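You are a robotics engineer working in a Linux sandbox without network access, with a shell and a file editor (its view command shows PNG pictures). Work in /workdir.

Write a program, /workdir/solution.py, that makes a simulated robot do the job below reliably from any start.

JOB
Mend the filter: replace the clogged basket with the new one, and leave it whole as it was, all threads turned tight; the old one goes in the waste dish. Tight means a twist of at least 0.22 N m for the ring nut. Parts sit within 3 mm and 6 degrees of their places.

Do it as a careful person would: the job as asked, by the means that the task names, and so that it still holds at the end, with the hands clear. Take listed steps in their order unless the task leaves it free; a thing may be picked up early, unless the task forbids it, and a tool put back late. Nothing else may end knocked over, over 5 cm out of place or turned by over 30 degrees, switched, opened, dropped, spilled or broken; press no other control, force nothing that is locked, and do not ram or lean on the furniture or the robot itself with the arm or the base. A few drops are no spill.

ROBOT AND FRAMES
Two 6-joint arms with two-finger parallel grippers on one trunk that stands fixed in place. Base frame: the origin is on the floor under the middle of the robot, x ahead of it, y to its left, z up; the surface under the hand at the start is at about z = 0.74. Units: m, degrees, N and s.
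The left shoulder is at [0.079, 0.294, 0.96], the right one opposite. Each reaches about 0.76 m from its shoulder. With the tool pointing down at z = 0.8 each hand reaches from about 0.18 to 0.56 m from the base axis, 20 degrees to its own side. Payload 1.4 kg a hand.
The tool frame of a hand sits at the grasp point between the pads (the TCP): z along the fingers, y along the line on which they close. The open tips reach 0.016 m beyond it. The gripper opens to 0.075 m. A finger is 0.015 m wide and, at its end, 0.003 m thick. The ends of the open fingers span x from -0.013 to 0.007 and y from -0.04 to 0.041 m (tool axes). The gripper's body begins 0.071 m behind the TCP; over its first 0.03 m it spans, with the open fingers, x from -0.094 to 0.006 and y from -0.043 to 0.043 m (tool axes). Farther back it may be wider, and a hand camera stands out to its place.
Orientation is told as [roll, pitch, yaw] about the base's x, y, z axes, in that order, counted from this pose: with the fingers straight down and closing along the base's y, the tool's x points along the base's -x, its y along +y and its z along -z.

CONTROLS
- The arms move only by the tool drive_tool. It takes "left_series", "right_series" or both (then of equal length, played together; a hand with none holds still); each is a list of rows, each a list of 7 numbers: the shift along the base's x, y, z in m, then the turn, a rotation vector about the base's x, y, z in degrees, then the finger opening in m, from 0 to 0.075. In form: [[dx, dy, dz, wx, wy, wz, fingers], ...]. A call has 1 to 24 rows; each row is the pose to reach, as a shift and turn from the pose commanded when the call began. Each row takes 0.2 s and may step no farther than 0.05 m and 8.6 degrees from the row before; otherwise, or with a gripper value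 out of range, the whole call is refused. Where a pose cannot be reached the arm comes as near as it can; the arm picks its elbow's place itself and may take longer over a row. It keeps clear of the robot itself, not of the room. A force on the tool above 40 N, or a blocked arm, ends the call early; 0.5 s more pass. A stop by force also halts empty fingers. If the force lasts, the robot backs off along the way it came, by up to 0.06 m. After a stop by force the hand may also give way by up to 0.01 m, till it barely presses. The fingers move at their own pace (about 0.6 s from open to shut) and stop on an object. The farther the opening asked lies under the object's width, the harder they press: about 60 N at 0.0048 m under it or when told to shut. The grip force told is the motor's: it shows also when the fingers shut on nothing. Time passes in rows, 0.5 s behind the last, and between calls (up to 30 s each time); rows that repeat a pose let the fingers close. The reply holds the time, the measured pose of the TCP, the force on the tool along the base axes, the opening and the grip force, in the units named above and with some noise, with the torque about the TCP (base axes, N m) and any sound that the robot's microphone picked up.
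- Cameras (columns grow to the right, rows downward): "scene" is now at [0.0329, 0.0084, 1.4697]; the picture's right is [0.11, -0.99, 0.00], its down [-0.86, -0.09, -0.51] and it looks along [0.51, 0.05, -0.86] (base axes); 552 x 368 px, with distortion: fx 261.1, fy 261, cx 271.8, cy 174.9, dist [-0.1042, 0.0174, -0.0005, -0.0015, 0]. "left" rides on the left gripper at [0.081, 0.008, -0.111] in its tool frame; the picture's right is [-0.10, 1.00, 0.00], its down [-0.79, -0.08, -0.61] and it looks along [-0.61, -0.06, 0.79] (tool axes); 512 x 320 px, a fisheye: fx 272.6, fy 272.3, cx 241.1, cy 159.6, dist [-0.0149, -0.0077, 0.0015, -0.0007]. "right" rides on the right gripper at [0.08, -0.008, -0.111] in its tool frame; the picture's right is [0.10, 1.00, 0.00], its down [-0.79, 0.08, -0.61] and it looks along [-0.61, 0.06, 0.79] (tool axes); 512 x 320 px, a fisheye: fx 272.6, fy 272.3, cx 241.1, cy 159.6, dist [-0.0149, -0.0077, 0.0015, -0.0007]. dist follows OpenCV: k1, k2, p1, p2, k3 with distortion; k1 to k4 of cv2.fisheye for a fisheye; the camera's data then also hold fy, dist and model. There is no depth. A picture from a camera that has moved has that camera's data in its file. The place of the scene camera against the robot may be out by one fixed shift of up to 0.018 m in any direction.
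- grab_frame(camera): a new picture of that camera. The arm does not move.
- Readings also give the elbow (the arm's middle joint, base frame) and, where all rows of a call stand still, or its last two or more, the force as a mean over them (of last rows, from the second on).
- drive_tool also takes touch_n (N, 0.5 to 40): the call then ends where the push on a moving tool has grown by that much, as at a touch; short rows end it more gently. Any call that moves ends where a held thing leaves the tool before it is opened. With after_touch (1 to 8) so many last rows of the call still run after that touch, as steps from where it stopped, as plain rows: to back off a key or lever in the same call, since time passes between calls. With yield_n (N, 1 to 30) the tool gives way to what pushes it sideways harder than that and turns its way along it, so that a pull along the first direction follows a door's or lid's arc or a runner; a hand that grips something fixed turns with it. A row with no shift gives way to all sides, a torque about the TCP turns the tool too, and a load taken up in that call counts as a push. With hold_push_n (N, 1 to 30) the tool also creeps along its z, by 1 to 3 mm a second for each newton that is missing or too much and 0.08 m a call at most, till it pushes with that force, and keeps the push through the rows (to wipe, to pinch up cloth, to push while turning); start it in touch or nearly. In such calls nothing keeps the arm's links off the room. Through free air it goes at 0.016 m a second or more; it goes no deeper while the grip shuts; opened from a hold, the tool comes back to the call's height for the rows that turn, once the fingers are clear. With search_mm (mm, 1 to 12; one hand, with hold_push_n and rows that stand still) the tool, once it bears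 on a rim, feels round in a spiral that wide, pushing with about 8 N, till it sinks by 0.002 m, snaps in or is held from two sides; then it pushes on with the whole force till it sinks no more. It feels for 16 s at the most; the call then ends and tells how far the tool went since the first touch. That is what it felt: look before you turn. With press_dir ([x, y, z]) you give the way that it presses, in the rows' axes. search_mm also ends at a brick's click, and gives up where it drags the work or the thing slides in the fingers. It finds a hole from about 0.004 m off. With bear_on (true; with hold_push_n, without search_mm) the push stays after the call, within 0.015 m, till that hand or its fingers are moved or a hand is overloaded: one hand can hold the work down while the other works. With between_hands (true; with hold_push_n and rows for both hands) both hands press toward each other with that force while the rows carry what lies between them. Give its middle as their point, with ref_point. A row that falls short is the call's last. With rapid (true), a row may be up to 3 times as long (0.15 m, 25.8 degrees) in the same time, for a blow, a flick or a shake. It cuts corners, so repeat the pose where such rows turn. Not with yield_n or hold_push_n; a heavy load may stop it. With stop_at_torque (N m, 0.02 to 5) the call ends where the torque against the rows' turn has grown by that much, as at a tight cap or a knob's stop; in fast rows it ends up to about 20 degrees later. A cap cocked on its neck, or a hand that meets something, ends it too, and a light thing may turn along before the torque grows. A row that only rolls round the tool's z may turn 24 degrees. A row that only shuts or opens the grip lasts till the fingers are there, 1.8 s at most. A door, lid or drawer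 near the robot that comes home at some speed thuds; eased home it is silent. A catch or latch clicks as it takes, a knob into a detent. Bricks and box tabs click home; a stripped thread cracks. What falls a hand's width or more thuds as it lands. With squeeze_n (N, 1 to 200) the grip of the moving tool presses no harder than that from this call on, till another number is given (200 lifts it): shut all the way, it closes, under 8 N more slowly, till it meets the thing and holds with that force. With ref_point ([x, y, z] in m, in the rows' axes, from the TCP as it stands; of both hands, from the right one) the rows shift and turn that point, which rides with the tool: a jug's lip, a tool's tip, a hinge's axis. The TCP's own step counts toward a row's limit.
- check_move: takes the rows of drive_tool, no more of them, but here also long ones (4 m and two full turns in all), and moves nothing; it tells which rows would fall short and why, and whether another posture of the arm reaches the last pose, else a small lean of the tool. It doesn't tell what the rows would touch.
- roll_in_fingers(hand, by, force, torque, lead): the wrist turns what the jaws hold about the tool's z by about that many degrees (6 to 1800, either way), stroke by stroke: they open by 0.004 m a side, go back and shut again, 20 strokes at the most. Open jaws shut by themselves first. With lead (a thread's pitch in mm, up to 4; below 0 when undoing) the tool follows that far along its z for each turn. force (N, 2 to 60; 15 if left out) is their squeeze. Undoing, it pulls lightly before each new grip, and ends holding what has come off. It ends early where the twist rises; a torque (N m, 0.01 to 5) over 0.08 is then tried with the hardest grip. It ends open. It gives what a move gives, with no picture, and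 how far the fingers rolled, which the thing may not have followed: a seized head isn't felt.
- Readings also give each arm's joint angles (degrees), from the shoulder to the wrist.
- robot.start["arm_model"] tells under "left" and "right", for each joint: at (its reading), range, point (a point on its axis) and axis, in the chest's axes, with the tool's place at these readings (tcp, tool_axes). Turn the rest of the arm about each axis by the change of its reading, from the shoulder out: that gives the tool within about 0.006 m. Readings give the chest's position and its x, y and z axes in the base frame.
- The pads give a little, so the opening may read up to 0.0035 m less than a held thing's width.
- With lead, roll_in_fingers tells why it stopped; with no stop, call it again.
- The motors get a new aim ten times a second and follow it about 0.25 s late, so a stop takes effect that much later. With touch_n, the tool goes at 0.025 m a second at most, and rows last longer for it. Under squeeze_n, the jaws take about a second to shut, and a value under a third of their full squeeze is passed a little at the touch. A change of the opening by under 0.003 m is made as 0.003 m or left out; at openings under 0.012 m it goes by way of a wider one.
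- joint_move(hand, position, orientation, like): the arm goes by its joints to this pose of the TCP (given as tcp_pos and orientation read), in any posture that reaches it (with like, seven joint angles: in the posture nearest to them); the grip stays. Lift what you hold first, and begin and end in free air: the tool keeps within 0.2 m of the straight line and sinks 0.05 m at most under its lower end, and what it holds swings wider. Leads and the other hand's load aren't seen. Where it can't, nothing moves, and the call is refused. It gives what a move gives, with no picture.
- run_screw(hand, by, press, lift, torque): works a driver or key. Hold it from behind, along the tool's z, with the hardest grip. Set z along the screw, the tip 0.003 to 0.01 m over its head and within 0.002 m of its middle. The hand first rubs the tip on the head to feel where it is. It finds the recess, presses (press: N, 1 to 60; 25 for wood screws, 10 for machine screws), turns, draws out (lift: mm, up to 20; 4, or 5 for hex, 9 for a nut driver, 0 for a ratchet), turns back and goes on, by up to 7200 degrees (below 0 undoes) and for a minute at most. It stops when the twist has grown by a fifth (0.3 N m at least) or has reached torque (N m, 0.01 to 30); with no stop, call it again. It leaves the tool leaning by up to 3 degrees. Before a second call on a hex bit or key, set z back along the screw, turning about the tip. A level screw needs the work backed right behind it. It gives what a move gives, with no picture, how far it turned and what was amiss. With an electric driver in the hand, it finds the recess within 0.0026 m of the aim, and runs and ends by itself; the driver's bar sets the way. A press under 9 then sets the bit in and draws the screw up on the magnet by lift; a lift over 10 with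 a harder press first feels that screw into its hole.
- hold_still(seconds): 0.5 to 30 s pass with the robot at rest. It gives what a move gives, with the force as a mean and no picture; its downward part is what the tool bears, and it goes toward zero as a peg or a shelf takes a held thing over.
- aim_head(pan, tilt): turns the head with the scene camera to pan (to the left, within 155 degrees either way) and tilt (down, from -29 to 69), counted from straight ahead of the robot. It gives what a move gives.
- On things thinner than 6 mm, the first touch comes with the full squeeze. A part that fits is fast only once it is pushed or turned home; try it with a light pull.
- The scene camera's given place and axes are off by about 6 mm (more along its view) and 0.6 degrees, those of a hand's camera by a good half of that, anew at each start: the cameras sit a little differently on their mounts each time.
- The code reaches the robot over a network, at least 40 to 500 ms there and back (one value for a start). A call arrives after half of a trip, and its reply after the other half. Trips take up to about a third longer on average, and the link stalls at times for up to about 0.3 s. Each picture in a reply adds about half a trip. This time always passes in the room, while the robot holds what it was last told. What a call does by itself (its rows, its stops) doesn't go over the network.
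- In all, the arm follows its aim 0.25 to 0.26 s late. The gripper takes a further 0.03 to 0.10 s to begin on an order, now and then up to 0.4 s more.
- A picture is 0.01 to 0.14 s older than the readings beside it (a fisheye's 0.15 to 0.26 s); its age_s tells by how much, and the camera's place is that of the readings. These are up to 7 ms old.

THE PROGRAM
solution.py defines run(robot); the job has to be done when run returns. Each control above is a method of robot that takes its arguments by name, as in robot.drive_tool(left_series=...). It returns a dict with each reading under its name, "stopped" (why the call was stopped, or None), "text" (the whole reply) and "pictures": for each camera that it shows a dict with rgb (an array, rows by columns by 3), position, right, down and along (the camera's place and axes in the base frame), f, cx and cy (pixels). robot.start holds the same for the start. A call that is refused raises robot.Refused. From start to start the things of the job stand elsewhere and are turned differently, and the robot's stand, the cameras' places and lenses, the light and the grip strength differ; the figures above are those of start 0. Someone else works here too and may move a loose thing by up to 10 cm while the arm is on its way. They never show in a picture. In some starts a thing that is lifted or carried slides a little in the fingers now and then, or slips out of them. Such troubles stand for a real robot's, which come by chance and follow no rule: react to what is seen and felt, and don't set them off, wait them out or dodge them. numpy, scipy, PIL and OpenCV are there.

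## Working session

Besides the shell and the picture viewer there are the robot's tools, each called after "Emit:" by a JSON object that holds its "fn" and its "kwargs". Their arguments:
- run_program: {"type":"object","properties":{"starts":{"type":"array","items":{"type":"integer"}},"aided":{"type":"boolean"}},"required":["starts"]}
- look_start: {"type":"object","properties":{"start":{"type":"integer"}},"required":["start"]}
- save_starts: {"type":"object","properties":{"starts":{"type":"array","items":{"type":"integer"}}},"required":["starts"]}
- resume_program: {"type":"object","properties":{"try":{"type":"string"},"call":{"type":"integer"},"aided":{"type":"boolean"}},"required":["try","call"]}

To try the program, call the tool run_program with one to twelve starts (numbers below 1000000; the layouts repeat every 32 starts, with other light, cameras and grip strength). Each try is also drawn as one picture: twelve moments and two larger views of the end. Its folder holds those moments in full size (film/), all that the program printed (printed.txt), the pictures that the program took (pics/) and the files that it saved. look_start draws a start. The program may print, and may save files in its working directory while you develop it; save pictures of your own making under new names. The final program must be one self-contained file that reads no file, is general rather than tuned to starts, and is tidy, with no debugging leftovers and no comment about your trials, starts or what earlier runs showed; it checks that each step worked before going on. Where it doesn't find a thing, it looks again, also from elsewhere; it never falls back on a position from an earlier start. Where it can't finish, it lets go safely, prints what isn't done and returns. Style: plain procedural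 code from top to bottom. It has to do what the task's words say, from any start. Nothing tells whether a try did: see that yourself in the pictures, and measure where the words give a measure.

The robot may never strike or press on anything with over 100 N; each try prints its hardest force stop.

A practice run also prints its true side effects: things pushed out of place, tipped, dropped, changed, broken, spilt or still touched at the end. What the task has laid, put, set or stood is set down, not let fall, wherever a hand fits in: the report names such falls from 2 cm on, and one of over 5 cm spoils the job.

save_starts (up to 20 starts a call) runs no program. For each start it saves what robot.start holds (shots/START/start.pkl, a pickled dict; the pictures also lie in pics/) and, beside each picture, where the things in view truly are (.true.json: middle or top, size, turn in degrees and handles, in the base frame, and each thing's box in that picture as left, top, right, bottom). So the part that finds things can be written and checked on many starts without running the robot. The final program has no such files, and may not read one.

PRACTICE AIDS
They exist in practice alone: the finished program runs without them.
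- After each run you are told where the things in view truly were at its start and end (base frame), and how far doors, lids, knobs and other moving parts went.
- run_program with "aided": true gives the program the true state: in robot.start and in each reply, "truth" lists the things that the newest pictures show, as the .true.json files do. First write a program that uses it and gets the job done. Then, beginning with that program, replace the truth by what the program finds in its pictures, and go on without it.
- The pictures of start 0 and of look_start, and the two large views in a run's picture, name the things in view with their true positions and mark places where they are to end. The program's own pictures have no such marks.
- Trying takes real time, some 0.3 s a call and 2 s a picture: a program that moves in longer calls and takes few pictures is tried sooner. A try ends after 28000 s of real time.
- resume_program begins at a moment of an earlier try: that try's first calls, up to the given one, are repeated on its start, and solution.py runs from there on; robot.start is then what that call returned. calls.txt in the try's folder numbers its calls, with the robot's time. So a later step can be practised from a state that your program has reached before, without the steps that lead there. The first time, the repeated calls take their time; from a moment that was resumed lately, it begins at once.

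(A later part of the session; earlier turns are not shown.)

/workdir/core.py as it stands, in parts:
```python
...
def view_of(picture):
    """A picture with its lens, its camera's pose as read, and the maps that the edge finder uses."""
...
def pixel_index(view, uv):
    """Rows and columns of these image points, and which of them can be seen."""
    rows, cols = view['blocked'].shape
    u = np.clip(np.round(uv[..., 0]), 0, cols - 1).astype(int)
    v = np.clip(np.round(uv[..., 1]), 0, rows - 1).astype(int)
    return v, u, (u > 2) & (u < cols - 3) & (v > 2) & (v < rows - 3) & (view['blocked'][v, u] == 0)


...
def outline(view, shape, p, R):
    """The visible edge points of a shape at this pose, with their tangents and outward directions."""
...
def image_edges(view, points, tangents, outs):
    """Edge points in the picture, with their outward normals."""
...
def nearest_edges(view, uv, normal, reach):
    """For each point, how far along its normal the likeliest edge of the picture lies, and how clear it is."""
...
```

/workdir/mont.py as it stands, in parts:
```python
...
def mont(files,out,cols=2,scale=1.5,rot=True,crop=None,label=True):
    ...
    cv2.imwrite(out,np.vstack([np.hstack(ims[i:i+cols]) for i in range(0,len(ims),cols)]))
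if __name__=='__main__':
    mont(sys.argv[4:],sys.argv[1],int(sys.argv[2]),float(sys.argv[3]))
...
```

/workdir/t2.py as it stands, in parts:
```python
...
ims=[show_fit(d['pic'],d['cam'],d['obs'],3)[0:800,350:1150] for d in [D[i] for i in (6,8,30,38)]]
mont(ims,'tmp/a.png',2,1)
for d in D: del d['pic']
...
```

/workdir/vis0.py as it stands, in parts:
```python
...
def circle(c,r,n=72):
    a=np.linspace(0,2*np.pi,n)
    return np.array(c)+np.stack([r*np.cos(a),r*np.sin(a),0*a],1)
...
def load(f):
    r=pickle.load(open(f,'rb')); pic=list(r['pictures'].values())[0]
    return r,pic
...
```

```bash
cd /workdir; cut -c1-190 runs/006_start4/log.txt | sed 's/  */ /g'; cat > showfits.py <<'EOF'
import sys,pickle,glob
from core import *
from mont import mont
def fits(run):
    f=open(run+'/fits.pkl','rb'); out=[]
    while True:
        try: out.append(pickle.load(f))
        except EOFError: return out
def getview(run,n):
    d=pickle.load(open(run+'/look_%04d.pkl'%n,'rb')); return view_of(d['pic']),d
def overlay(v,shape,p,R,s=3,half=90,im=None,centre=None,dots=True):
    P,T,O=outline(v,shape,p,R); uv,n=image_edges(v,P,T,O); seen=pixel_index(v,uv)[2]
    im=cv2.resize(v['rgb'][...,::-1],None,fx=s,fy=s,interpolation=cv2.INTER_CUBIC)
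    if len(uv) and dots:
      off,cl=nearest_edges(v,uv,n,2)
      for u,o,c,k in zip((uv+.5)*s-.5,off,cl,seen):
        if k: cv2.circle(im,(int(u[0]*16),int(u[1]*16)),14,(0,255,255) if abs(o)<.7 and c>.1 else (0,0,255) if c>.1 else (255,0,255),-1,cv2.LINE_AA,4)
    if half:
        c=(uv[seen].min(0)+uv[seen].max(0))/2 if seen.any() else v['c']
        c=np.clip(c,half,np.array(v['rgb'].shape[1::-1])-half); a=((c-half)*s).astype(int)
        im=im[a[1]:a[1]+int(2*half*s),a[0]:a[0]+int(2*half*s)]
    return im[::-1,::-1].copy() if v['fisheye'] else im
def draw(run,F,s=2.5,half=90):
    n,vp,vR,bl,shape,p,R,spread,f=F
    v,d=getview(run,n); v['p']=vp; v['R']=vR; v['blocked']=np.unpackbits(bl)[:v['blocked'].size].reshape(v['blocked'].shape)
    if f: p,R=f['p'],f['R']
    im=overlay(v,shape,p,R,s,half)
    cv2.putText(im,'%d %s %s'%(n,d['hand']['side'][0] if d['hand'] else 's','%.2f'%f['match'] if f else 'None'),(3,14),0,0.5,(0,255,255),1)
    return im
if __name__=='__main__':
    run=sys.argv[1]; lo,hi=int(sys.argv[2]),int(sys.argv[3]); s=float(sys.argv[4]) if len(sys.argv)>4 else 2; half=int(sys.argv[5]) if len(sys.argv)>5 else 90
    ims=[draw(run,F,s,half) for F in fits(run) if F[0] and lo<=F[0]<=hi]
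    mont(ims,'tmp/a.png',max(1,int(1650/ims[0].shape[1])),1,rot=False)
EOF
python3 showfits.py runs/006_start4 0 999 1.35 120
```

```text
[2] True [ 0.0871 0.0068 -0.1175] True [ 0.0822 -0.0095 -0.116 ]
[4] fit 6 match 0.77 n 193 |z| 1.9 d [-4.3 24.7 16. ] [ 3.5 -0.5 1.8]
[6] fit 6 match 0.79 n 248 |z| 2.6 d [-18.3 8.6 -12.1] [ 3. 4.7 -4.5]
[6] err [-0.2131 -0.308 -0.3401 -4.7971 -0.2488 4.5587] [-22.623 4.6715 -2.9568]
[8] fit 6 match 0.83 n 278 |z| 0.9 d [-0.3 -1. -0.2] [-0.1 -0.1 0.2]
[8] err [-0.3328 -0.4668 -0.2458 -4.7218 -0.4057 4.2199] [-21.7046 4.9464 -3.0968]
[10] fit 6 match 0.81 n 289 |z| 1.9 d [ 1.9 2.9 -0.2] [ 0.1 -0.4 0.1]
[10] err [ 0.2101 -1.2697 0.1571 -4.0182 -0.3347 4.6637] [-16.9281 5.43 -5.2227]
[12] fit 6 match 0.83 n 311 |z| 1.6 d [-0.8 -2. 0. ] [-0.2 0. -0.3]
[12] err [ 0.1015 -1.4948 0.2238 -3.8248 -0.0473 4.8215] [-16.0491 4.6833 -6.0458]
[15] fit 6 match 0.80 n 384 |z| 2.5 d [1.6 1.1 2.9] [-0.1 -0.2 0.3]
[20] at nut t 26.1 tip [513.3 131.6 807.1] [ 0. -29.2 -62.1] aim-read [ 4.2 -11.9 -18.1] [-2.8 -1.3 6.4] F [ 0.6 -0.3 0.7] T [-0.03 0.01 0.01] w 0.0749 0.1
[21] fit 6 match 0.80 n 425 |z| 1.5 d [-0.8 -2.2 -0.3] [ 0.1 -0. -0.2]
[21] unit [0.512 0.1297] -143.1607
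[27] at nut t 33.0 tip [512. 129.6 808.6] [ -0.1 -30. -60.6] aim-read [ 5.5 -12.3 -14.4] [-2.6 -1.9 6.2] F [ 0.8 -0.7 -0.3] T [-0.01 0.06 -0.01] w 0.0749 0.0
[28] grip t 36.0 tip [512.3 129.2 808.4] [ 0.1 -29.9 -60.4] aim-read [ 5.3 -11.9 -14.2] [-2.9 -1.8 6. ] F [-3.4 0.9 0.2] T [-0.07 -0.08 0.04] w 0.0612 15.7
[29] turn t 37.4 tip [508.5 137.9 809.8] [ -0.2 -27.2 -57.2] aim-read [ 2.6 -7.5 -3.2] [-1.5 -2. 7. ] F [ 2. -0.9 -4.8] T [0.01 0.05 0.06] w 0.0608 15.9
[30] turn t 39.2 tip [507.9 137.6 809.3] [ -0.1 -26.6 -47.2] aim-read [ 3.1 -7.4 -2.9] [-1.6 -2.7 7. ] F [ 0.8 -0.9 -3.4] T [ 0.06 -0.13 -0.04] w 0.0608 15.2
[31] turn t 40.6 tip [507.6 137.8 809.3] [ -0.2 -26.6 -37.2] aim-read [ 3.3 -7.7 -2.9] [-1.1 -3.1 6.9] F [ 2.8 -2.2 -1.2] T [ 0.15 -0.12 -0.07] w 0.0608 15.8
[32] turn t 42.0 tip [507.6 137.4 809.4] [ -0.2 -26.7 -27.2] aim-read [ 3.4 -7.6 -2.8] [-0.5 -3.3 6.9] F [-0.4 -0.7 -4.3] T [ 0.14 -0.1 -0.11] w 0.0608 15.4
[33] turn t 43.3 tip [507.5 137.1 809.5] [ -0.3 -26.6 -17.1] aim-read [ 3.6 -7.5 -2.7] [ 0.2 -3.6 6.7] F [ 0.3 -0.3 -5.6] T [ 0.08 0.08 -0.06] w 0.0608 15.8
[34] turn t 44.5 tip [506.9 135.6 810.1] [ -0.4 -26.8 -7.2] aim-read [ 4.2 -6.2 -3.1] [ 0.9 -3.5 6.9] F [ 4.5 -3.2 -8.5] T [ 0.05 0.14 -0.08] w 0.0608 16.0
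[35] turn t 45.8 tip [506.6 135.1 810.6] [ -0.8 -26.8 2.8] aim-read [ 4.6 -6. -3.3] [ 1.8 -3.4 7. ] F [ 6.2 -3. -7.9] T [ 0.11 0.15 -0.09] w 0.0608 15.3
[36] turn t 47.1 tip [507.4 136.1 810.1] [ -0.7 -26.4 13.1] aim-read [ 3.9 -7.1 -2.8] [ 2.4 -3.6 6.6] F [-1.5 -0.2 -4.5] T [ 0.28 0.13 -0.13] w 0.0608 15.9
[39] open t 49.8 tip [501.8 140.1 810. ] [ 0.7 -25.3 13. ] aim-read [ 9.3 -10.7 -3.4] [ 1.4 -5. 6.1] F [ 1.1 -0.7 -0.4] T [-0.03 -0.02 -0.04] w 0.0749 0.0
[49] at nut t 63.2 tip [512. 129.3 808.3] [ -0. -29.9 -61. ] aim-read [ 6.7 -11.1 -14.7] [-2.8 -1.7 6.3] F [ 0.7 -0.6 -0.3] T [0.02 0.02 0.01] w 0.0749 0.1
[50] fit 6 match 0.81 n 430 |z| 4.2 d [-3.3 6. 0.5] [0. 0. 2.6]
[50] unit [0.5091 0.1355] -140.5646
[53] at nut t 67.0 tip [509.5 135.4 807.8] [ -0.2 -30. -60.4] aim-read [ 6.9 -11.1 -13.3] [-2.7 -2. 6.2] F [ 1.3 -0.3 -0.6] T [-0.02 0.01 0.02] w 0.0749 0.0
[54] grip t 69.4 tip [509.1 136.1 809.9] [ 0. -30. -60.5] aim-read [ 7.3 -11.7 -15.4] [-2.8 -1.8 6.2] F [-3. 0. 0.2] T [ 0.03 -0.24 0.02] w 0.0612 16.0
[55] turn t 71.2 tip [508.1 140.1 810.2] [ 0.7 -28.2 -57.5] aim-read [ 0.2 -4.1 -3.1] [-1.2 -0.8 6.9] F [ 3.1 -2.3 -4. ] T [-0.11 0.09 -0.03] w 0.0608 15.8
[56] turn t 72.4 tip [507.8 140. 810.1] [ 0.6 -27.6 -48. ] aim-read [ 0.3 -4.1 -3.3] [-1.4 -1.6 7.5] F [ 2.3 -0.9 -3.5] T [ 0.18 -0.25 -0.02] w 0.0608 16.3
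[57] turn t 73.7 tip [507.7 140.3 810.6] [ 0.6 -27.6 -37.9] aim-read [ 0.4 -4.5 -3.7] [-1.1 -1.9 7.4] F [ 5.2 -3.9 -3.7] T [ 0.3 -0.22 -0.03] w 0.0608 16.2
[58] turn t 74.9 tip [507.6 139.8 810.6] [ 0.3 -27.6 -28.2] aim-read [ 0.4 -4.3 -3.6] [-0.5 -2.3 7.7] F [ 2.8 -3.2 -3. ] T [ 0.31 -0.18 -0.06] w 0.0608 16.0
[59] turn t 76.2 tip [507.7 139.4 810.5] [ 0. -27.6 -18.3] aim-read [ 0.4 -4.2 -3.4] [ 0.1 -2.6 7.9] F [ 2.9 -2.9 -3.1] T [ 0.37 -0.18 -0.06] w 0.0608 15.9
[60] turn t 78.0 tip [507.1 139.3 811.8] [ -0.5 -27.5 -7.2] aim-read [ 1.1 -4.2 -4.5] [ 1. -2.8 6.9] F [ 5.5 -2.7 -5.2] T [ 0.25 0.11 -0.01] w 0.0608 15.7
[61] turn t 79.3 tip [506.5 139.2 811.6] [ -0.9 -27.3 3.2] aim-read [ 1.9 -4.3 -4.2] [ 1.8 -2.9 6.7] F [ 0. 0.2 -6. ] T [ 0.23 0.02 -0.07] w 0.0608 16.0
[62] turn t 80.5 tip [506.5 139.2 811.9] [ -1.2 -26.9 12.9] aim-read [ 2. -4.5 -4.3] [ 2.6 -3. 7. ] F [-1.6 -0.4 -6.3] T [ 0.29 0.07 -0.11] w 0.0608 15.9
[65] open t 83.4 tip [503.5 144.3 815.7] [ -0.3 -26.4 13.4] aim-read [ 5. -9.2 -8.5] [ 2. -3.6 6.2] F [ 0.3 -0.1 -1.5] T [-0.02 -0.02 0.02] w 0.0749 0.3
[77] at nut t 98.8 tip [508.8 135.3 808.7] [ -0.3 -29.9 -60.5] aim-read [ 6.5 -11.9 -14.4] [-2.7 -2.2 6.2] F [ 0.2 -0.2 -0.1] T [-0.01 -0.01 0. ] w 0.0749 0.0
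[78] fit 6 match 0.79 n 441 |z| 2.1 d [-1.2 2.1 -0.2] [0.1 0.1 1.3]
[78] unit [0.5088 0.137 ] -139.2881
[88] at nut t 109.9 tip [509.7 137.1 808.4] [ 0.4 -30.4 -60.5] aim-read [ 5.1 -10.5 -19.3] [-2.3 -1.2 6. ] F [-0.3 -1. 0.6] T [0. 0.04 0.05] w 0.0749 0.1
[89] grip t 112.4 tip [509.7 138. 806.8] [ 0.2 -30.1 -60.3] aim-read [ 5.1 -11.3 -17.8] [-2.5 -1.5 5.9] F [-2.3 0.4 0.4] T [-0.04 0.25 -0.06] w 0.0608 15.7
[90] turn t 114.5 tip [504.3 143.6 807.7] [ 0.3 -26.8 -57.4] aim-read [ 3.6 -5.9 -1.3] [-2.1 -1.9 7. ] F [ 3.7 -2.7 -7.9] T [-0.03 0.01 -0.06] w 0.0608 16.5
[91] turn t 115.8 tip [504.3 143.7 807.9] [ -0. -26.7 -48. ] aim-read [ 3.4 -6.2 -1.5] [-1.5 -2.6 7.8] F [ 6.7 -2.6 -6.1] T [ 0.15 -0.02 -0.08] w 0.0608 15.9
[92] turn t 117.2 tip [503.8 143. 807.5] [ -0.1 -26.7 -37.5] aim-read [ 3.9 -5.7 -1.1] [-1.1 -3. 7.2] F [ 0.6 -1.2 -4. ] T [ 0.04 -0.02 -0.08] w 0.0608 15.6
[93] turn t 118.5 tip [504. 143.6 808. ] [ -0.2 -26.6 -27.1] aim-read [ 3.8 -6.4 -1.6] [-0.5 -3.4 6.8] F [ 4.2 -2.3 -6.1] T [ 0.14 -0.01 -0.08] w 0.0608 15.7
[94] turn t 119.7 tip [503.9 143.2 808.3] [ -0.3 -26.7 -17.3] aim-read [ 3.9 -6.2 -1.6] [ 0.2 -3.6 7. ] F [ 6.9 -3.2 -8.3] T [ 0.2 0.06 -0.08] w 0.0608 15.7
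[95] turn t 121.5 tip [503.8 142.9 808.1] [ -0.5 -26.8 -6.8] aim-read [ 4.1 -6.1 -1.1] [ 1. -3.5 6.5] F [-0.2 -0.3 -8.1] T [ 0.14 -0.02 -0.09] w 0.0608 15.7
[96] turn t 122.8 tip [503.7 143.3 808.2] [ -0.7 -26.6 3.1] aim-read [ 4.4 -6.8 -1. ] [ 1.7 -3.6 6.6] F [ 1.6 -0.9 -7.2] T [ 0.22 0.02 -0.07] w 0.0608 16.4
[97] turn t 124.2 tip [503.7 142.8 808.4] [ -0.8 -26.3 13.4] aim-read [ 4.5 -6.4 -1.1] [ 2.5 -3.6 6.4] F [-1.1 -0.1 -6.8] T [ 0.24 0.03 -0.09] w 0.0608 15.8
[100] open t 126.9 tip [499.6 145.6 810.7] [ 0.3 -25.8 13.2] aim-read [ 8.5 -8.9 -3.9] [ 1.7 -4.4 6. ] F [ 1.2 -0.1 -1.1] T [-0.02 -0.01 -0.02] w 0.0749 0.1
```

View /workdir/tmp/a.png

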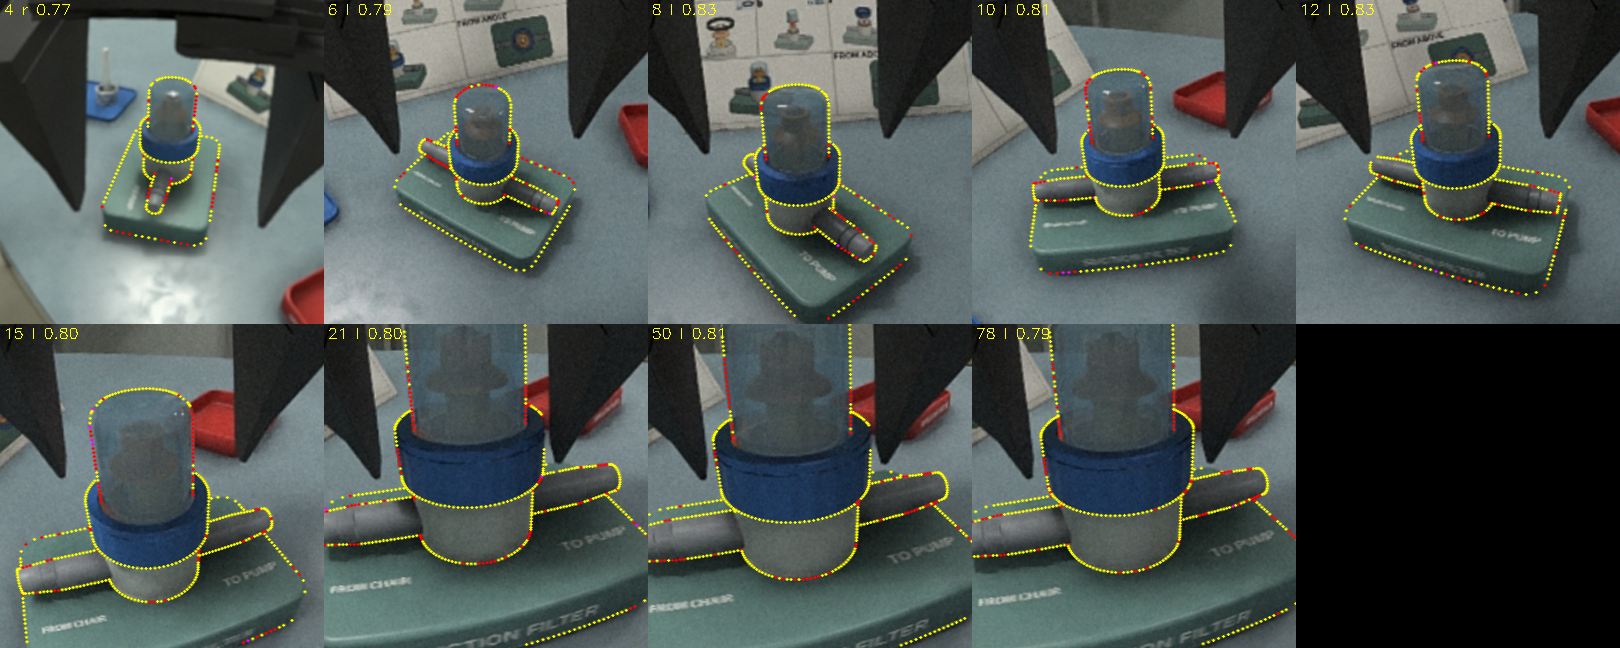

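```bash
cd /workdir && ls && cat src/10_head.py src/15_shapes.py && cat mk dev.py
```

```text
__pycache__
core.py
dev.py
exp1.py
exp2.py
exp3.py
exp4.py
fit0.py
kin0.py
lib0.py
mk
mont.py
pics
runs
shots
showfits.py
solution.py
src
start0
t1.py
t2.py
t3.py
t4.py
t5.py
t6.py
tmp
unit0.py
vis0.py
"""Replace the clogged basket of the suction filter."""
import cv2
import numpy as np
from scipy.ndimage import gaussian_filter1d, maximum_filter
from scipy.spatial.transform import Rotation

MM = 0.001
DEG = np.pi / 180
TABLE = 0.74
UP = np.array([0.0, 0.0, 1.0])
TOOL_DOWN = np.diag([-1.0, 1.0, -1.0])
JOINTS = [0, 1, 3, 4, 5, 6]
TIP = np.array([0.0015, 0.0, 0.016])    # middle of the fingertips, in the tool frame
WIDE = 0.075
TILT = 30 * DEG                         # forward lean of the working hand


class Failed(Exception):
    """A step did not work and cannot be put right."""


def turn(vector):
    return Rotation.from_rotvec(vector).as_matrix()


def turn_of(matrix):
    return Rotation.from_matrix(matrix).as_rotvec()


def length(vector):
    return float(np.linalg.norm(vector))


def level(angle):
    """The horizontal unit vector with this heading."""
    return np.array([np.cos(angle), np.sin(angle), 0.0])


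# ---------------------------------------------------------------- shapes

def lathe(profile, at=(0, 0, 0), axes=np.eye(3), clear=False):
    """A turned piece. Rows: radius and height in mm, from the foot round the outside to the top, and
    the kind of edge there (1 a visible crease, 0 an outline only, -1 hidden)."""
    rows = np.array(profile, float)
    return dict(r=rows[:, 0] * MM, z=rows[:, 1] * MM, kind=rows[:, 2], at=np.array(at) * MM, axes=axes,
                clear=clear, core=None)


def slab(size, corner, profile):
    """A block with round corners. Rows as for a lathe, but with the inset from the side for the radius."""
    piece = lathe([(corner - inset, z, kind) for inset, z, kind in profile])
    piece.update(core=(np.array(size) / 2 - corner) * MM, clear=True)
    return piece


def raised(shape, height):
    return [dict(piece, at=piece['at'] + height * UP) for piece in shape]


PIPE = [(0, -75.8, -1), (7.1, -75.8, 0), (9, -55, -1), (9, -26, -1)]
UNIT = [slab((160, 110), 14.8, [(10, 2.1, -1), (3.1, 2.1, 0), (0.9, 3, 0), (0, 5.2, 0), (0, 25.7, 0), (0.8, 27.5, 0),
                                (2.6, 28.3, 0), (14, 28.3, -1)]),
        lathe(PIPE, (0, 0, 44.2), turn([0, 90 * DEG, 0])),
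        lathe(PIPE, (0, 0, 44.2), turn([0, -90 * DEG, 0])),
        lathe([(0, 32.4, -1), (26.7, 32.4, 1), (26.7, 66, -1), (0, 66, -1)])]
NUT = [lathe([(27, 0, -1), (30.9, 0, 0), (30.9, 21.8, 0), (29.7, 23, 0), (24.5, 23, -1), (24.5, 20, -1)])]
DOME = [lathe([(23, 4, -1), (23, 47.2, 0), (22, 51.1, 0), (19.1, 54, 0), (15.2, 55, 0), (0, 55, -1)])]
BASKET = [lathe([(0, 0, -1), (17.5, 0, 0), (17.5, 24, 1), (15, 24, 1), (15, 3, -1), (5, 3, -1), (5, 88, 0), (3, 90, 0), (0, 90, -1)])]
TRAY = [slab((108, 98), 14.2, [(10, 2.5, -1), (0, 2.5, 0), (0, 9.4, 0), (14, 9.4, -1)])]
DISH = [slab((119.5, 100), 17.2, [(15, 4.3, -1), (1.8, 4.3, 0), (0, 25, 0), (15, 25, -1)])]


#!/bin/bash
cd /workdir; cat src/[1-3]*.py > core.py; cat src/*.py dev.py "$@" > solution.py; python3 -m py_compile solution.py
# ---- development hooks
import pickle as _pk, time as _tm
_LOG = open('log.txt', 'w')
_N = [0]
_CALL = [0]
def log(*a):
    print('[%d]' % _CALL[0], *[np.round(x, 4) if isinstance(x, (np.ndarray, float)) else x for x in a], file=_LOG, flush=True)
class Spy:
    def __init__(s, robot):
        s.r = robot; s.start = robot.start; s.Refused = robot.Refused; s.last = robot.start; s.truth = {}
        s.note(robot.start)
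    def note(s, r):
        for t in r.get('truth', []):
            if 'centre' in t: s.truth[t['name']] = t
    def __getattr__(s, name):
        def call(**k):
            r = getattr(s.r, name)(**k); _CALL[0] += 1; s.note(r)
            if name == 'grab_frame':
                s.pic = r; s.n = _CALL[0]
            else:
                s.last = r
                if r['stopped']: log('STOP', r['stopped'])
                for line in r['text'].split('\n'):
                    if not line.startswith(('time', 'left', 'right', 'chest', 'head')): log('TEXT', line)
            return r
        return call
def state(hand, tag=''):
    p, R = true_pose(hand); e = Rotation.from_matrix(R @ TOOL_DOWN.T).as_euler('xyz', degrees=True)
    r = hand['robot'].last
    log(tag, 't', r['time'], 'tip', np.round(tip_of(hand) * 1e3, 1), np.round(e, 1), 'aim-read', np.round((hand['aim'][0] - hand['p']) * 1e3, 1), np.round(turn_of(hand['aim'][1] @ hand['R'].T) / DEG, 1), 'F', hand['force'], 'T', hand['torque'], 'w', hand['width'], r[hand['side'] + '_finger_force'])
_look = look
def look(hand):
    v = _look(hand); rb = hand['robot']; v['n'] = rb.n
    _pk.dump(dict(pic=rb.pic['pictures'][hand['side']], truth=rb.pic.get('truth'), hand={k: x for k, x in hand.items() if k != 'robot'}), open('look_%04d.pkl' % rb.n, 'wb'))
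    return v
_FITS = []
_fit_shape = fit_shape
def fit_shape(view, shape, p, R, spread, *a, **k):
    f = _fit_shape(view, shape, p, R, spread, *a, **k)
    _pk.dump((view.get('n'), view['p'], view['R'], np.packbits(view['blocked']), shape, p, R, spread, f), open('fits.pkl', 'ab'))
    if f: log('  fit', len(shape), 'match %.2f n %d |z| %.1f' % (f['match'], f['count'], length(f['z'])), 'd', np.round((f['p'] - p) * 1e3, 1), np.round(turn_of(f['R'] @ R.T) / DEG, 1))
    else: log('  fit None')
    return f
```

```bash
cd /workdir && cat src/20_vision.py
```

```text
# ---------------------------------------------------------------- pictures

def view_of(picture):
    """A picture with its lens, its camera's pose as read, and the maps that the edge finder uses."""
    axes = np.array([picture['right'], picture['down'], picture['along']], float).T
    root = np.sqrt(picture['rgb'].astype(np.float32) + 4)
    red, green, blue = cv2.split(root)
    shade = np.dstack([(red + green + blue) / 3, 1.1 * (blue - red), 2.2 * green - 1.1 * (red + blue)])
    soft = cv2.GaussianBlur(shade, (0, 0), 1.2)
    gx = cv2.Sobel(soft, cv2.CV_32F, 1, 0) / 8
    gy = cv2.Sobel(soft, cv2.CV_32F, 0, 1) / 8
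    tensor = np.dstack([(gx * gx - gy * gy).sum(2), (2 * gx * gy).sum(2), (gx * gx + gy * gy).sum(2)])
    tensor = cv2.GaussianBlur(tensor, (0, 0), 0.8)
    return dict(p=np.array(picture['position'], float), R=turn(turn_of(axes)), rgb=picture['rgb'],
                f=np.array([picture['f'], picture['fy']]), c=np.array([picture['cx'], picture['cy']]),
                k=np.array(picture['dist'], float), fisheye=picture['model'] == 'fisheye', shade=shade,
                lines=tensor[..., :2] / (tensor[..., 2:] + 0.03), blocked=np.zeros(shade.shape[:2], np.uint8))


def project(view, points):
    q = (points - view['p']) @ view['R']
    k = view['k']
    if view['fisheye']:
        r = np.hypot(q[..., 0], q[..., 1]) + 1e-12
        a = np.minimum(np.arctan2(r, q[..., 2]), 1.6)
        s = a * a
        flat = q[..., :2] * (a * (1 + s * (k[0] + s * (k[1] + s * (k[2] + s * k[3])))) / r)[..., None]
    else:
        x, y = q[..., 0] / q[..., 2], q[..., 1] / q[..., 2]
        s = x * x + y * y
        d = 1 + s * (k[0] + s * (k[1] + s * k[4]))
        flat = np.stack([x * d + 2 * k[2] * x * y + k[3] * (s + 2 * x * x),
                         y * d + k[2] * (s + 2 * y * y) + 2 * k[3] * x * y], -1)
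    return flat * view['f'] + view['c']


def pixel_index(view, uv):
    """Rows and columns of these image points, and which of them can be seen."""
    rows, cols = view['blocked'].shape
    u = np.clip(np.round(uv[..., 0]), 0, cols - 1).astype(int)
    v = np.clip(np.round(uv[..., 1]), 0, rows - 1).astype(int)
    return v, u, (u > 2) & (u < cols - 3) & (v > 2) & (v < rows - 3) & (view['blocked'][v, u] == 0)


def block_out(view, rings, margin=3):
    """The view without what the solid through these rings of points covers."""
    cover = np.zeros_like(view['blocked'])
    for a, b in zip(rings, rings[1:]):
        hull = cv2.convexHull(np.round(project(view, np.vstack([a, b]))).astype(np.int32))
        cv2.fillConvexPoly(cover, hull, 1)
    disc = cv2.getStructuringElement(cv2.MORPH_ELLIPSE, (2 * margin + 1, 2 * margin + 1))
    return dict(view, blocked=view['blocked'] | cv2.dilate(cover, disc))


def block_gripper(view, p, R, opening):
    slices = [(16, -5.5, 2), (-15, -27, 7.6), (-27, -35, 12.7), (-50, -51, 22.5), (-63, -60, 26)]
    for side in (-1, 1):
        rings = [np.array([(x, side * (opening / 2 / MM + y), z) for x in (7.5, far) for y in (0, thick)])
                 for z, far, thick in slices]
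        view = block_out(view, [p + ring * MM @ R.T for ring in rings])
    rings = [np.array([(x, y, z) for x in (8, -94) for z in (-62, -100)]) for y in (-65, -30, 0, 30, 65)]
    return block_out(view, [p + ring * MM @ R.T for ring in rings])


def block_shape(view, shape, p, R):
    angles = np.arange(24) * 15 * DEG
    circle = np.c_[np.cos(angles), np.sin(angles), 0 * angles]
    for piece in shape:
        rings = [(circle * r + z * UP) @ piece['axes'].T + piece['at'] for r, z in zip(piece['r'], piece['z'])]
        view = block_out(view, [p + ring @ R.T for ring in rings], 2)
    return view


def rim_points(piece, radius, eye, spacing):
    """Points round a piece at one radius, with their outward directions."""
    if piece['core'] is None:
        count = int(max(12, 2 * np.pi * piece['r'].max() / spacing))
        angles = np.arctan2(eye[1], eye[0]) + (np.arange(count) + 0.5) * 2 * np.pi / count
        out = np.c_[np.cos(angles), np.sin(angles), 0 * angles]
        return out * radius, out
    cores, outs = [], []
    for quarter in range(4):
        a, b = piece['core'][::-1] if quarter % 2 else piece['core']
        count = int(max(4, 2 * b / (1.5 * spacing)))
        angles = np.r_[np.zeros(count), 15, 45, 75] * DEG
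        along = np.r_[((np.arange(count) + 0.5) / count * 2 - 1) * b, b, b, b]
        spin = turn(quarter * 90 * DEG * UP)
        cores.append(np.c_[a + 0 * along, along, 0 * along] @ spin.T)
        outs.append(np.c_[np.cos(angles), np.sin(angles), 0 * angles] @ spin.T)
    return np.vstack(cores) + np.vstack(outs) * radius, np.vstack(outs)


def piece_edges(piece, eye, spacing):
    """Edge points of one piece as seen from the eye: places, tangents, outward directions, and which show."""
    r, z = piece['r'], piece['z']
    dr, dz = np.diff(r), np.diff(z)
    size = np.hypot(dr, dz)
    nr, nz = dz / size, -dr / size
    found = []
    for i in np.flatnonzero(piece['kind'] >= 0):
        points, out = rim_points(piece, r[i], eye, spacing)
        points = points + z[i] * UP
        before, after = out * nr[i - 1] + nz[i - 1] * UP, out * nr[i] + nz[i] * UP
        a, b = ((eye - points) * before).sum(1) > 0, ((eye - points) * after).sum(1) > 0
        found.append((points, np.cross(UP, out), before + after, (a != b) | (a & b & (piece['kind'][i] > 0))))
    if piece['core'] is None:
        for i in np.flatnonzero(nr > 0.2):
            count = int(size[i] / spacing)
            share = (np.arange(count)[:, None] + 0.5) / max(count, 1)
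            grazing = (r[i] + nz[i] / nr[i] * (z[i] - eye[2])) / np.hypot(eye[0], eye[1])
            for side in (-1, 1):
                out = level(np.arctan2(eye[1], eye[0]) + side * np.arccos(np.clip(grazing, -1, 1)))
                slope = out * dr[i] + dz[i] * UP
                found.append((out * r[i] + z[i] * UP + share * slope, np.tile(slope / size[i], (count, 1)),
                              np.tile(out * nr[i] + nz[i] * UP, (count, 1)), np.full(count, abs(grazing) < 1)))
    return [np.concatenate(column) for column in zip(*found)]


def hidden_by(piece, eye, points):
    """Which of the points a turned piece hides from the eye."""
    way = eye - points
    way /= np.linalg.norm(way, axis=1)[:, None]
    (x, y, z), (dx, dy, dz) = points.T[:, :, None], way.T[:, :, None]
    r0, z0 = piece['r'][:-1], piece['z'][:-1]
    rise = np.diff(piece['z']) + 1e-6
    slope = np.diff(piece['r']) / rise
    radius = r0 + slope * (z - z0)
    a = dx * dx + dy * dy - (slope * dz) ** 2 + 1e-12
    b = x * dx + y * dy - radius * slope * dz
    square = b * b - a * (x * x + y * y - radius ** 2)
    hidden = np.zeros(len(points), bool)
    for sign in (-1, 1):
        t = (-b + sign * np.sqrt(np.maximum(square, 0))) / a
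        share = (z + t * dz - z0) / rise
        hidden |= ((square > 0) & (t > 1.5 * MM) & (share > 0) & (share < 1)).any(1)
    return hidden


def outline(view, shape, p, R):
    """The visible edge points of a shape at this pose, with their tangents and outward directions."""
    eye = (view['p'] - p) @ R
    spacing = 3 * length(eye - shape[-1]['at']) / view['f'][0]
    found = []
    for piece in shape:
        axes, at = piece['axes'], piece['at']
        points, tangents, outs, shown = piece_edges(piece, (eye - at) @ axes, spacing)
        found.append((points[shown] @ axes.T + at, tangents[shown] @ axes.T, outs[shown] @ axes.T))
    points, tangents, outs = [np.concatenate(column) for column in zip(*found)]
    shown = np.ones(len(points), bool)
    for piece in shape:
        if not piece['clear']:
            axes, at = piece['axes'], piece['at']
            shown &= ~hidden_by(piece, (eye - at) @ axes, (points - at) @ axes)
    return p + points[shown] @ R.T, tangents[shown] @ R.T, outs[shown] @ R.T


def image_edges(view, points, tangents, outs):
    """Edge points in the picture, with their outward normals."""
    uv = project(view, points)
    along = project(view, points + 1e-4 * tangents) - uv
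    normal = np.stack([along[..., 1], -along[..., 0]], -1) / (np.linalg.norm(along, axis=-1)[..., None] + 1e-12)
    outward = ((project(view, points + 1e-4 * outs) - uv) * normal).sum(-1)
    return uv, normal * np.where(outward < 0, -1, 1)[..., None]


def nearest_edges(view, uv, normal, reach):
    """For each point, how far along its normal the likeliest edge of the picture lies, and how clear it is."""
    steps = np.arange(-reach - 2.5, reach + 2.6, 0.5)
    across = normal[:, ::-1] * [-1, 1]
    strip = 0
    for side in (-1, 0, 1):
        at = (uv[:, None] + steps[:, None] * normal[:, None] + side * across[:, None]).astype(np.float32)
        strip = strip + cv2.remap(view['shade'], at[..., 0], at[..., 1], cv2.INTER_CUBIC,
                                  borderMode=cv2.BORDER_REPLICATE) / 3
    slope = 2 * np.linalg.norm(gaussian_filter1d(strip, 1.6, axis=1, order=1), axis=2)
    middle = slope[:, 1:-1]
    peak = (middle >= slope[:, :-2]) & (middle > slope[:, 2:]) & (np.abs(steps[1:-1]) <= reach)
    merit = peak * np.sqrt(middle) * np.exp(-0.5 * (steps[1:-1] / (0.8 * reach)) ** 2)
    i, j = np.arange(len(uv)), merit.argmax(1) + 1
    a, b, c = slope[i, j - 1], slope[i, j], slope[i, j + 1]
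    offset = steps[j] + 0.5 * np.clip(0.5 * (a - c) / (a - 2 * b + c - 1e-9), -1, 1)
    return offset, np.clip(b / 0.35, 0, 1) ** 2 * peak.any(1)


def line_score(view, uv, normal):
    """How well the picture has lines of the right direction at these points, summed over the last axis."""
    v, u, seen = pixel_index(view, uv)
    nx, ny = normal[..., 0], normal[..., 1]
    lines = view['lines'][v, u]
    return (seen * (lines[..., 0] * (nx * nx - ny * ny) + lines[..., 1] * 2 * nx * ny - 0.15)).sum(-1)


def image_motion(view, points, pivot):
    """How the points move in the picture with a shift of the body and with a turn about the pivot."""
    uv = project(view, points)
    moves = [np.tile(axis, (len(points), 1)) for axis in np.eye(3)]
    moves += [np.cross(axis, points - pivot) for axis in np.eye(3)]
    return np.stack([(project(view, points + 1e-5 * move) - uv) / 1e-5 for move in moves], -1)


def first_guesses(view, edges, p, R, spread, count):
    """The best places for a body within three standard deviations, by a search in the picture."""
    points, tangents, outs = edges(p, R)
    uv, normal = image_edges(view, points, tangents, outs)
    if pixel_index(view, uv)[2].sum() < 8:
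        return []
    motion = image_motion(view, points, p) @ spread
    _, sizes, ways = np.linalg.svd(motion.reshape(-1, spread.shape[1]) / np.sqrt(len(uv)), full_matrices=False)

    def scan(start, pair, limit):
        spans = [np.arange(-int(n), int(n) + 1) * 1.5 / sizes[k] for k in pair
                 for n in [min(3 * sizes[k], limit) / 1.5]]
        grid = start + np.stack(np.meshgrid(*spans, indexing='ij'), -1) @ ways[pair]
        shifted = uv + np.tensordot(grid, motion, (-1, -1))
        score = line_score(view, shifted, normal) - 0.7 * (grid ** 2).sum(-1)
        peaks = score == maximum_filter(score, 3)
        return grid[peaks][np.argsort(-score[peaks])]

    guesses = list(scan(np.zeros(spread.shape[1]), [0, 1], 70)[:count])
    for pair in ([2, 3], [0, 1]):
        pair = [k for k in pair if k < len(sizes) and sizes[k] > 0.5]
        if pair:
            guesses = [scan(guess, pair, 8)[0] for guess in guesses]
    return guesses


def refine(view, edges, p, R, spread, z):
    """Pull a body's edges onto those of the picture, starting from z standard deviations off its expected pose."""
    for reach in (4, 3, 2, 2, 2):
        twist = spread @ z
        at = p + twist[:3]
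        points, tangents, outs = edges(at, turn(twist[3:]) @ R)
        uv, normal = image_edges(view, points, tangents, outs)
        seen = pixel_index(view, uv)[2]
        if seen.sum() < 8:
            return None
        points, uv, normal = points[seen], uv[seen], normal[seen]
        offset, clear = nearest_edges(view, uv, normal, reach)
        slope = np.einsum('ni,nij->nj', normal, image_motion(view, points, at)) @ spread
        step = np.zeros(len(z))
        for _ in range(5):
            weight = 1.5 * clear / (1 + ((offset - slope @ step) / (0.3 * reach)) ** 2)
            known = slope.T @ (slope * weight[:, None]) + np.eye(len(z))
            step = np.linalg.solve(known, slope.T @ (weight * offset) - z)
        z = z + step
    hits = np.sqrt(clear) * np.exp(-0.5 * ((offset - slope @ step) / 0.8) ** 2)
    twist = spread @ z
    return dict(p=p + twist[:3], R=turn(twist[3:]) @ R, z=z, left=np.linalg.inv(known), match=hits.mean(),
                count=len(hits), score=(hits - 0.25).sum() - 0.5 * z @ z)


def fit_edges(view, edges, p, R, spread, tries=3):
    """The best pose of a body near p, R. The columns of spread are its possible errors (shift and turn),
    one standard deviation each; edges(p, R) gives its edge points. None if it is out of sight."""
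    guesses = first_guesses(view, edges, p, R, spread, tries)
    fits = [refine(view, edges, p, R, spread, z) for z in guesses]
    return max((fit for fit in fits if fit), key=lambda fit: fit['score'], default=None)


def fit_shape(view, shape, p, R, spread, tries=3):
    return fit_edges(view, lambda at, axes: outline(view, shape, at, axes), p, R, spread, tries)


def doubt(x=0.0, y=0.0, z=0.0, tilt=0.0, spin=0.0):
    """Possible errors of a pose, given in mm and degrees."""
    sizes = np.array([x * MM, y * MM, z * MM, tilt * DEG, tilt * DEG, spin * DEG])
    return np.diag(sizes)[:, sizes > 0]


def finger_edges(p, R):
    """The outline of the open fingers as the hand's own camera sees it."""
    rows = []
    for side in (-1, 1):
        for z in np.arange(10, -51, -3.0):
            thick = np.interp([-z, 1 - z], [-15, 15, 27, 60], [2.0, 7.5, 12.7, 26.5])
            rows.append([7.3, side * (37.5 + thick[0]), z, 0, side * (thick[1] - thick[0]), -1, 0, side, 0])
        for z in np.arange(12, -21, -2.0):
            rows.append([0.69 * z - 17.3, side * 38.0, z, 0.69, 0, 1, 0, -side, 0])
        for y in (38.5, 38.8, 39.2, 39.5):
            rows.append([5.6, side * y, 16.5, 0, 1, 0, 1, 0, 1])
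    rows = np.array(rows)
    return p + rows[:, :3] * MM @ R.T, rows[:, 3:6] @ R.T, rows[:, 6:] @ R.T
```

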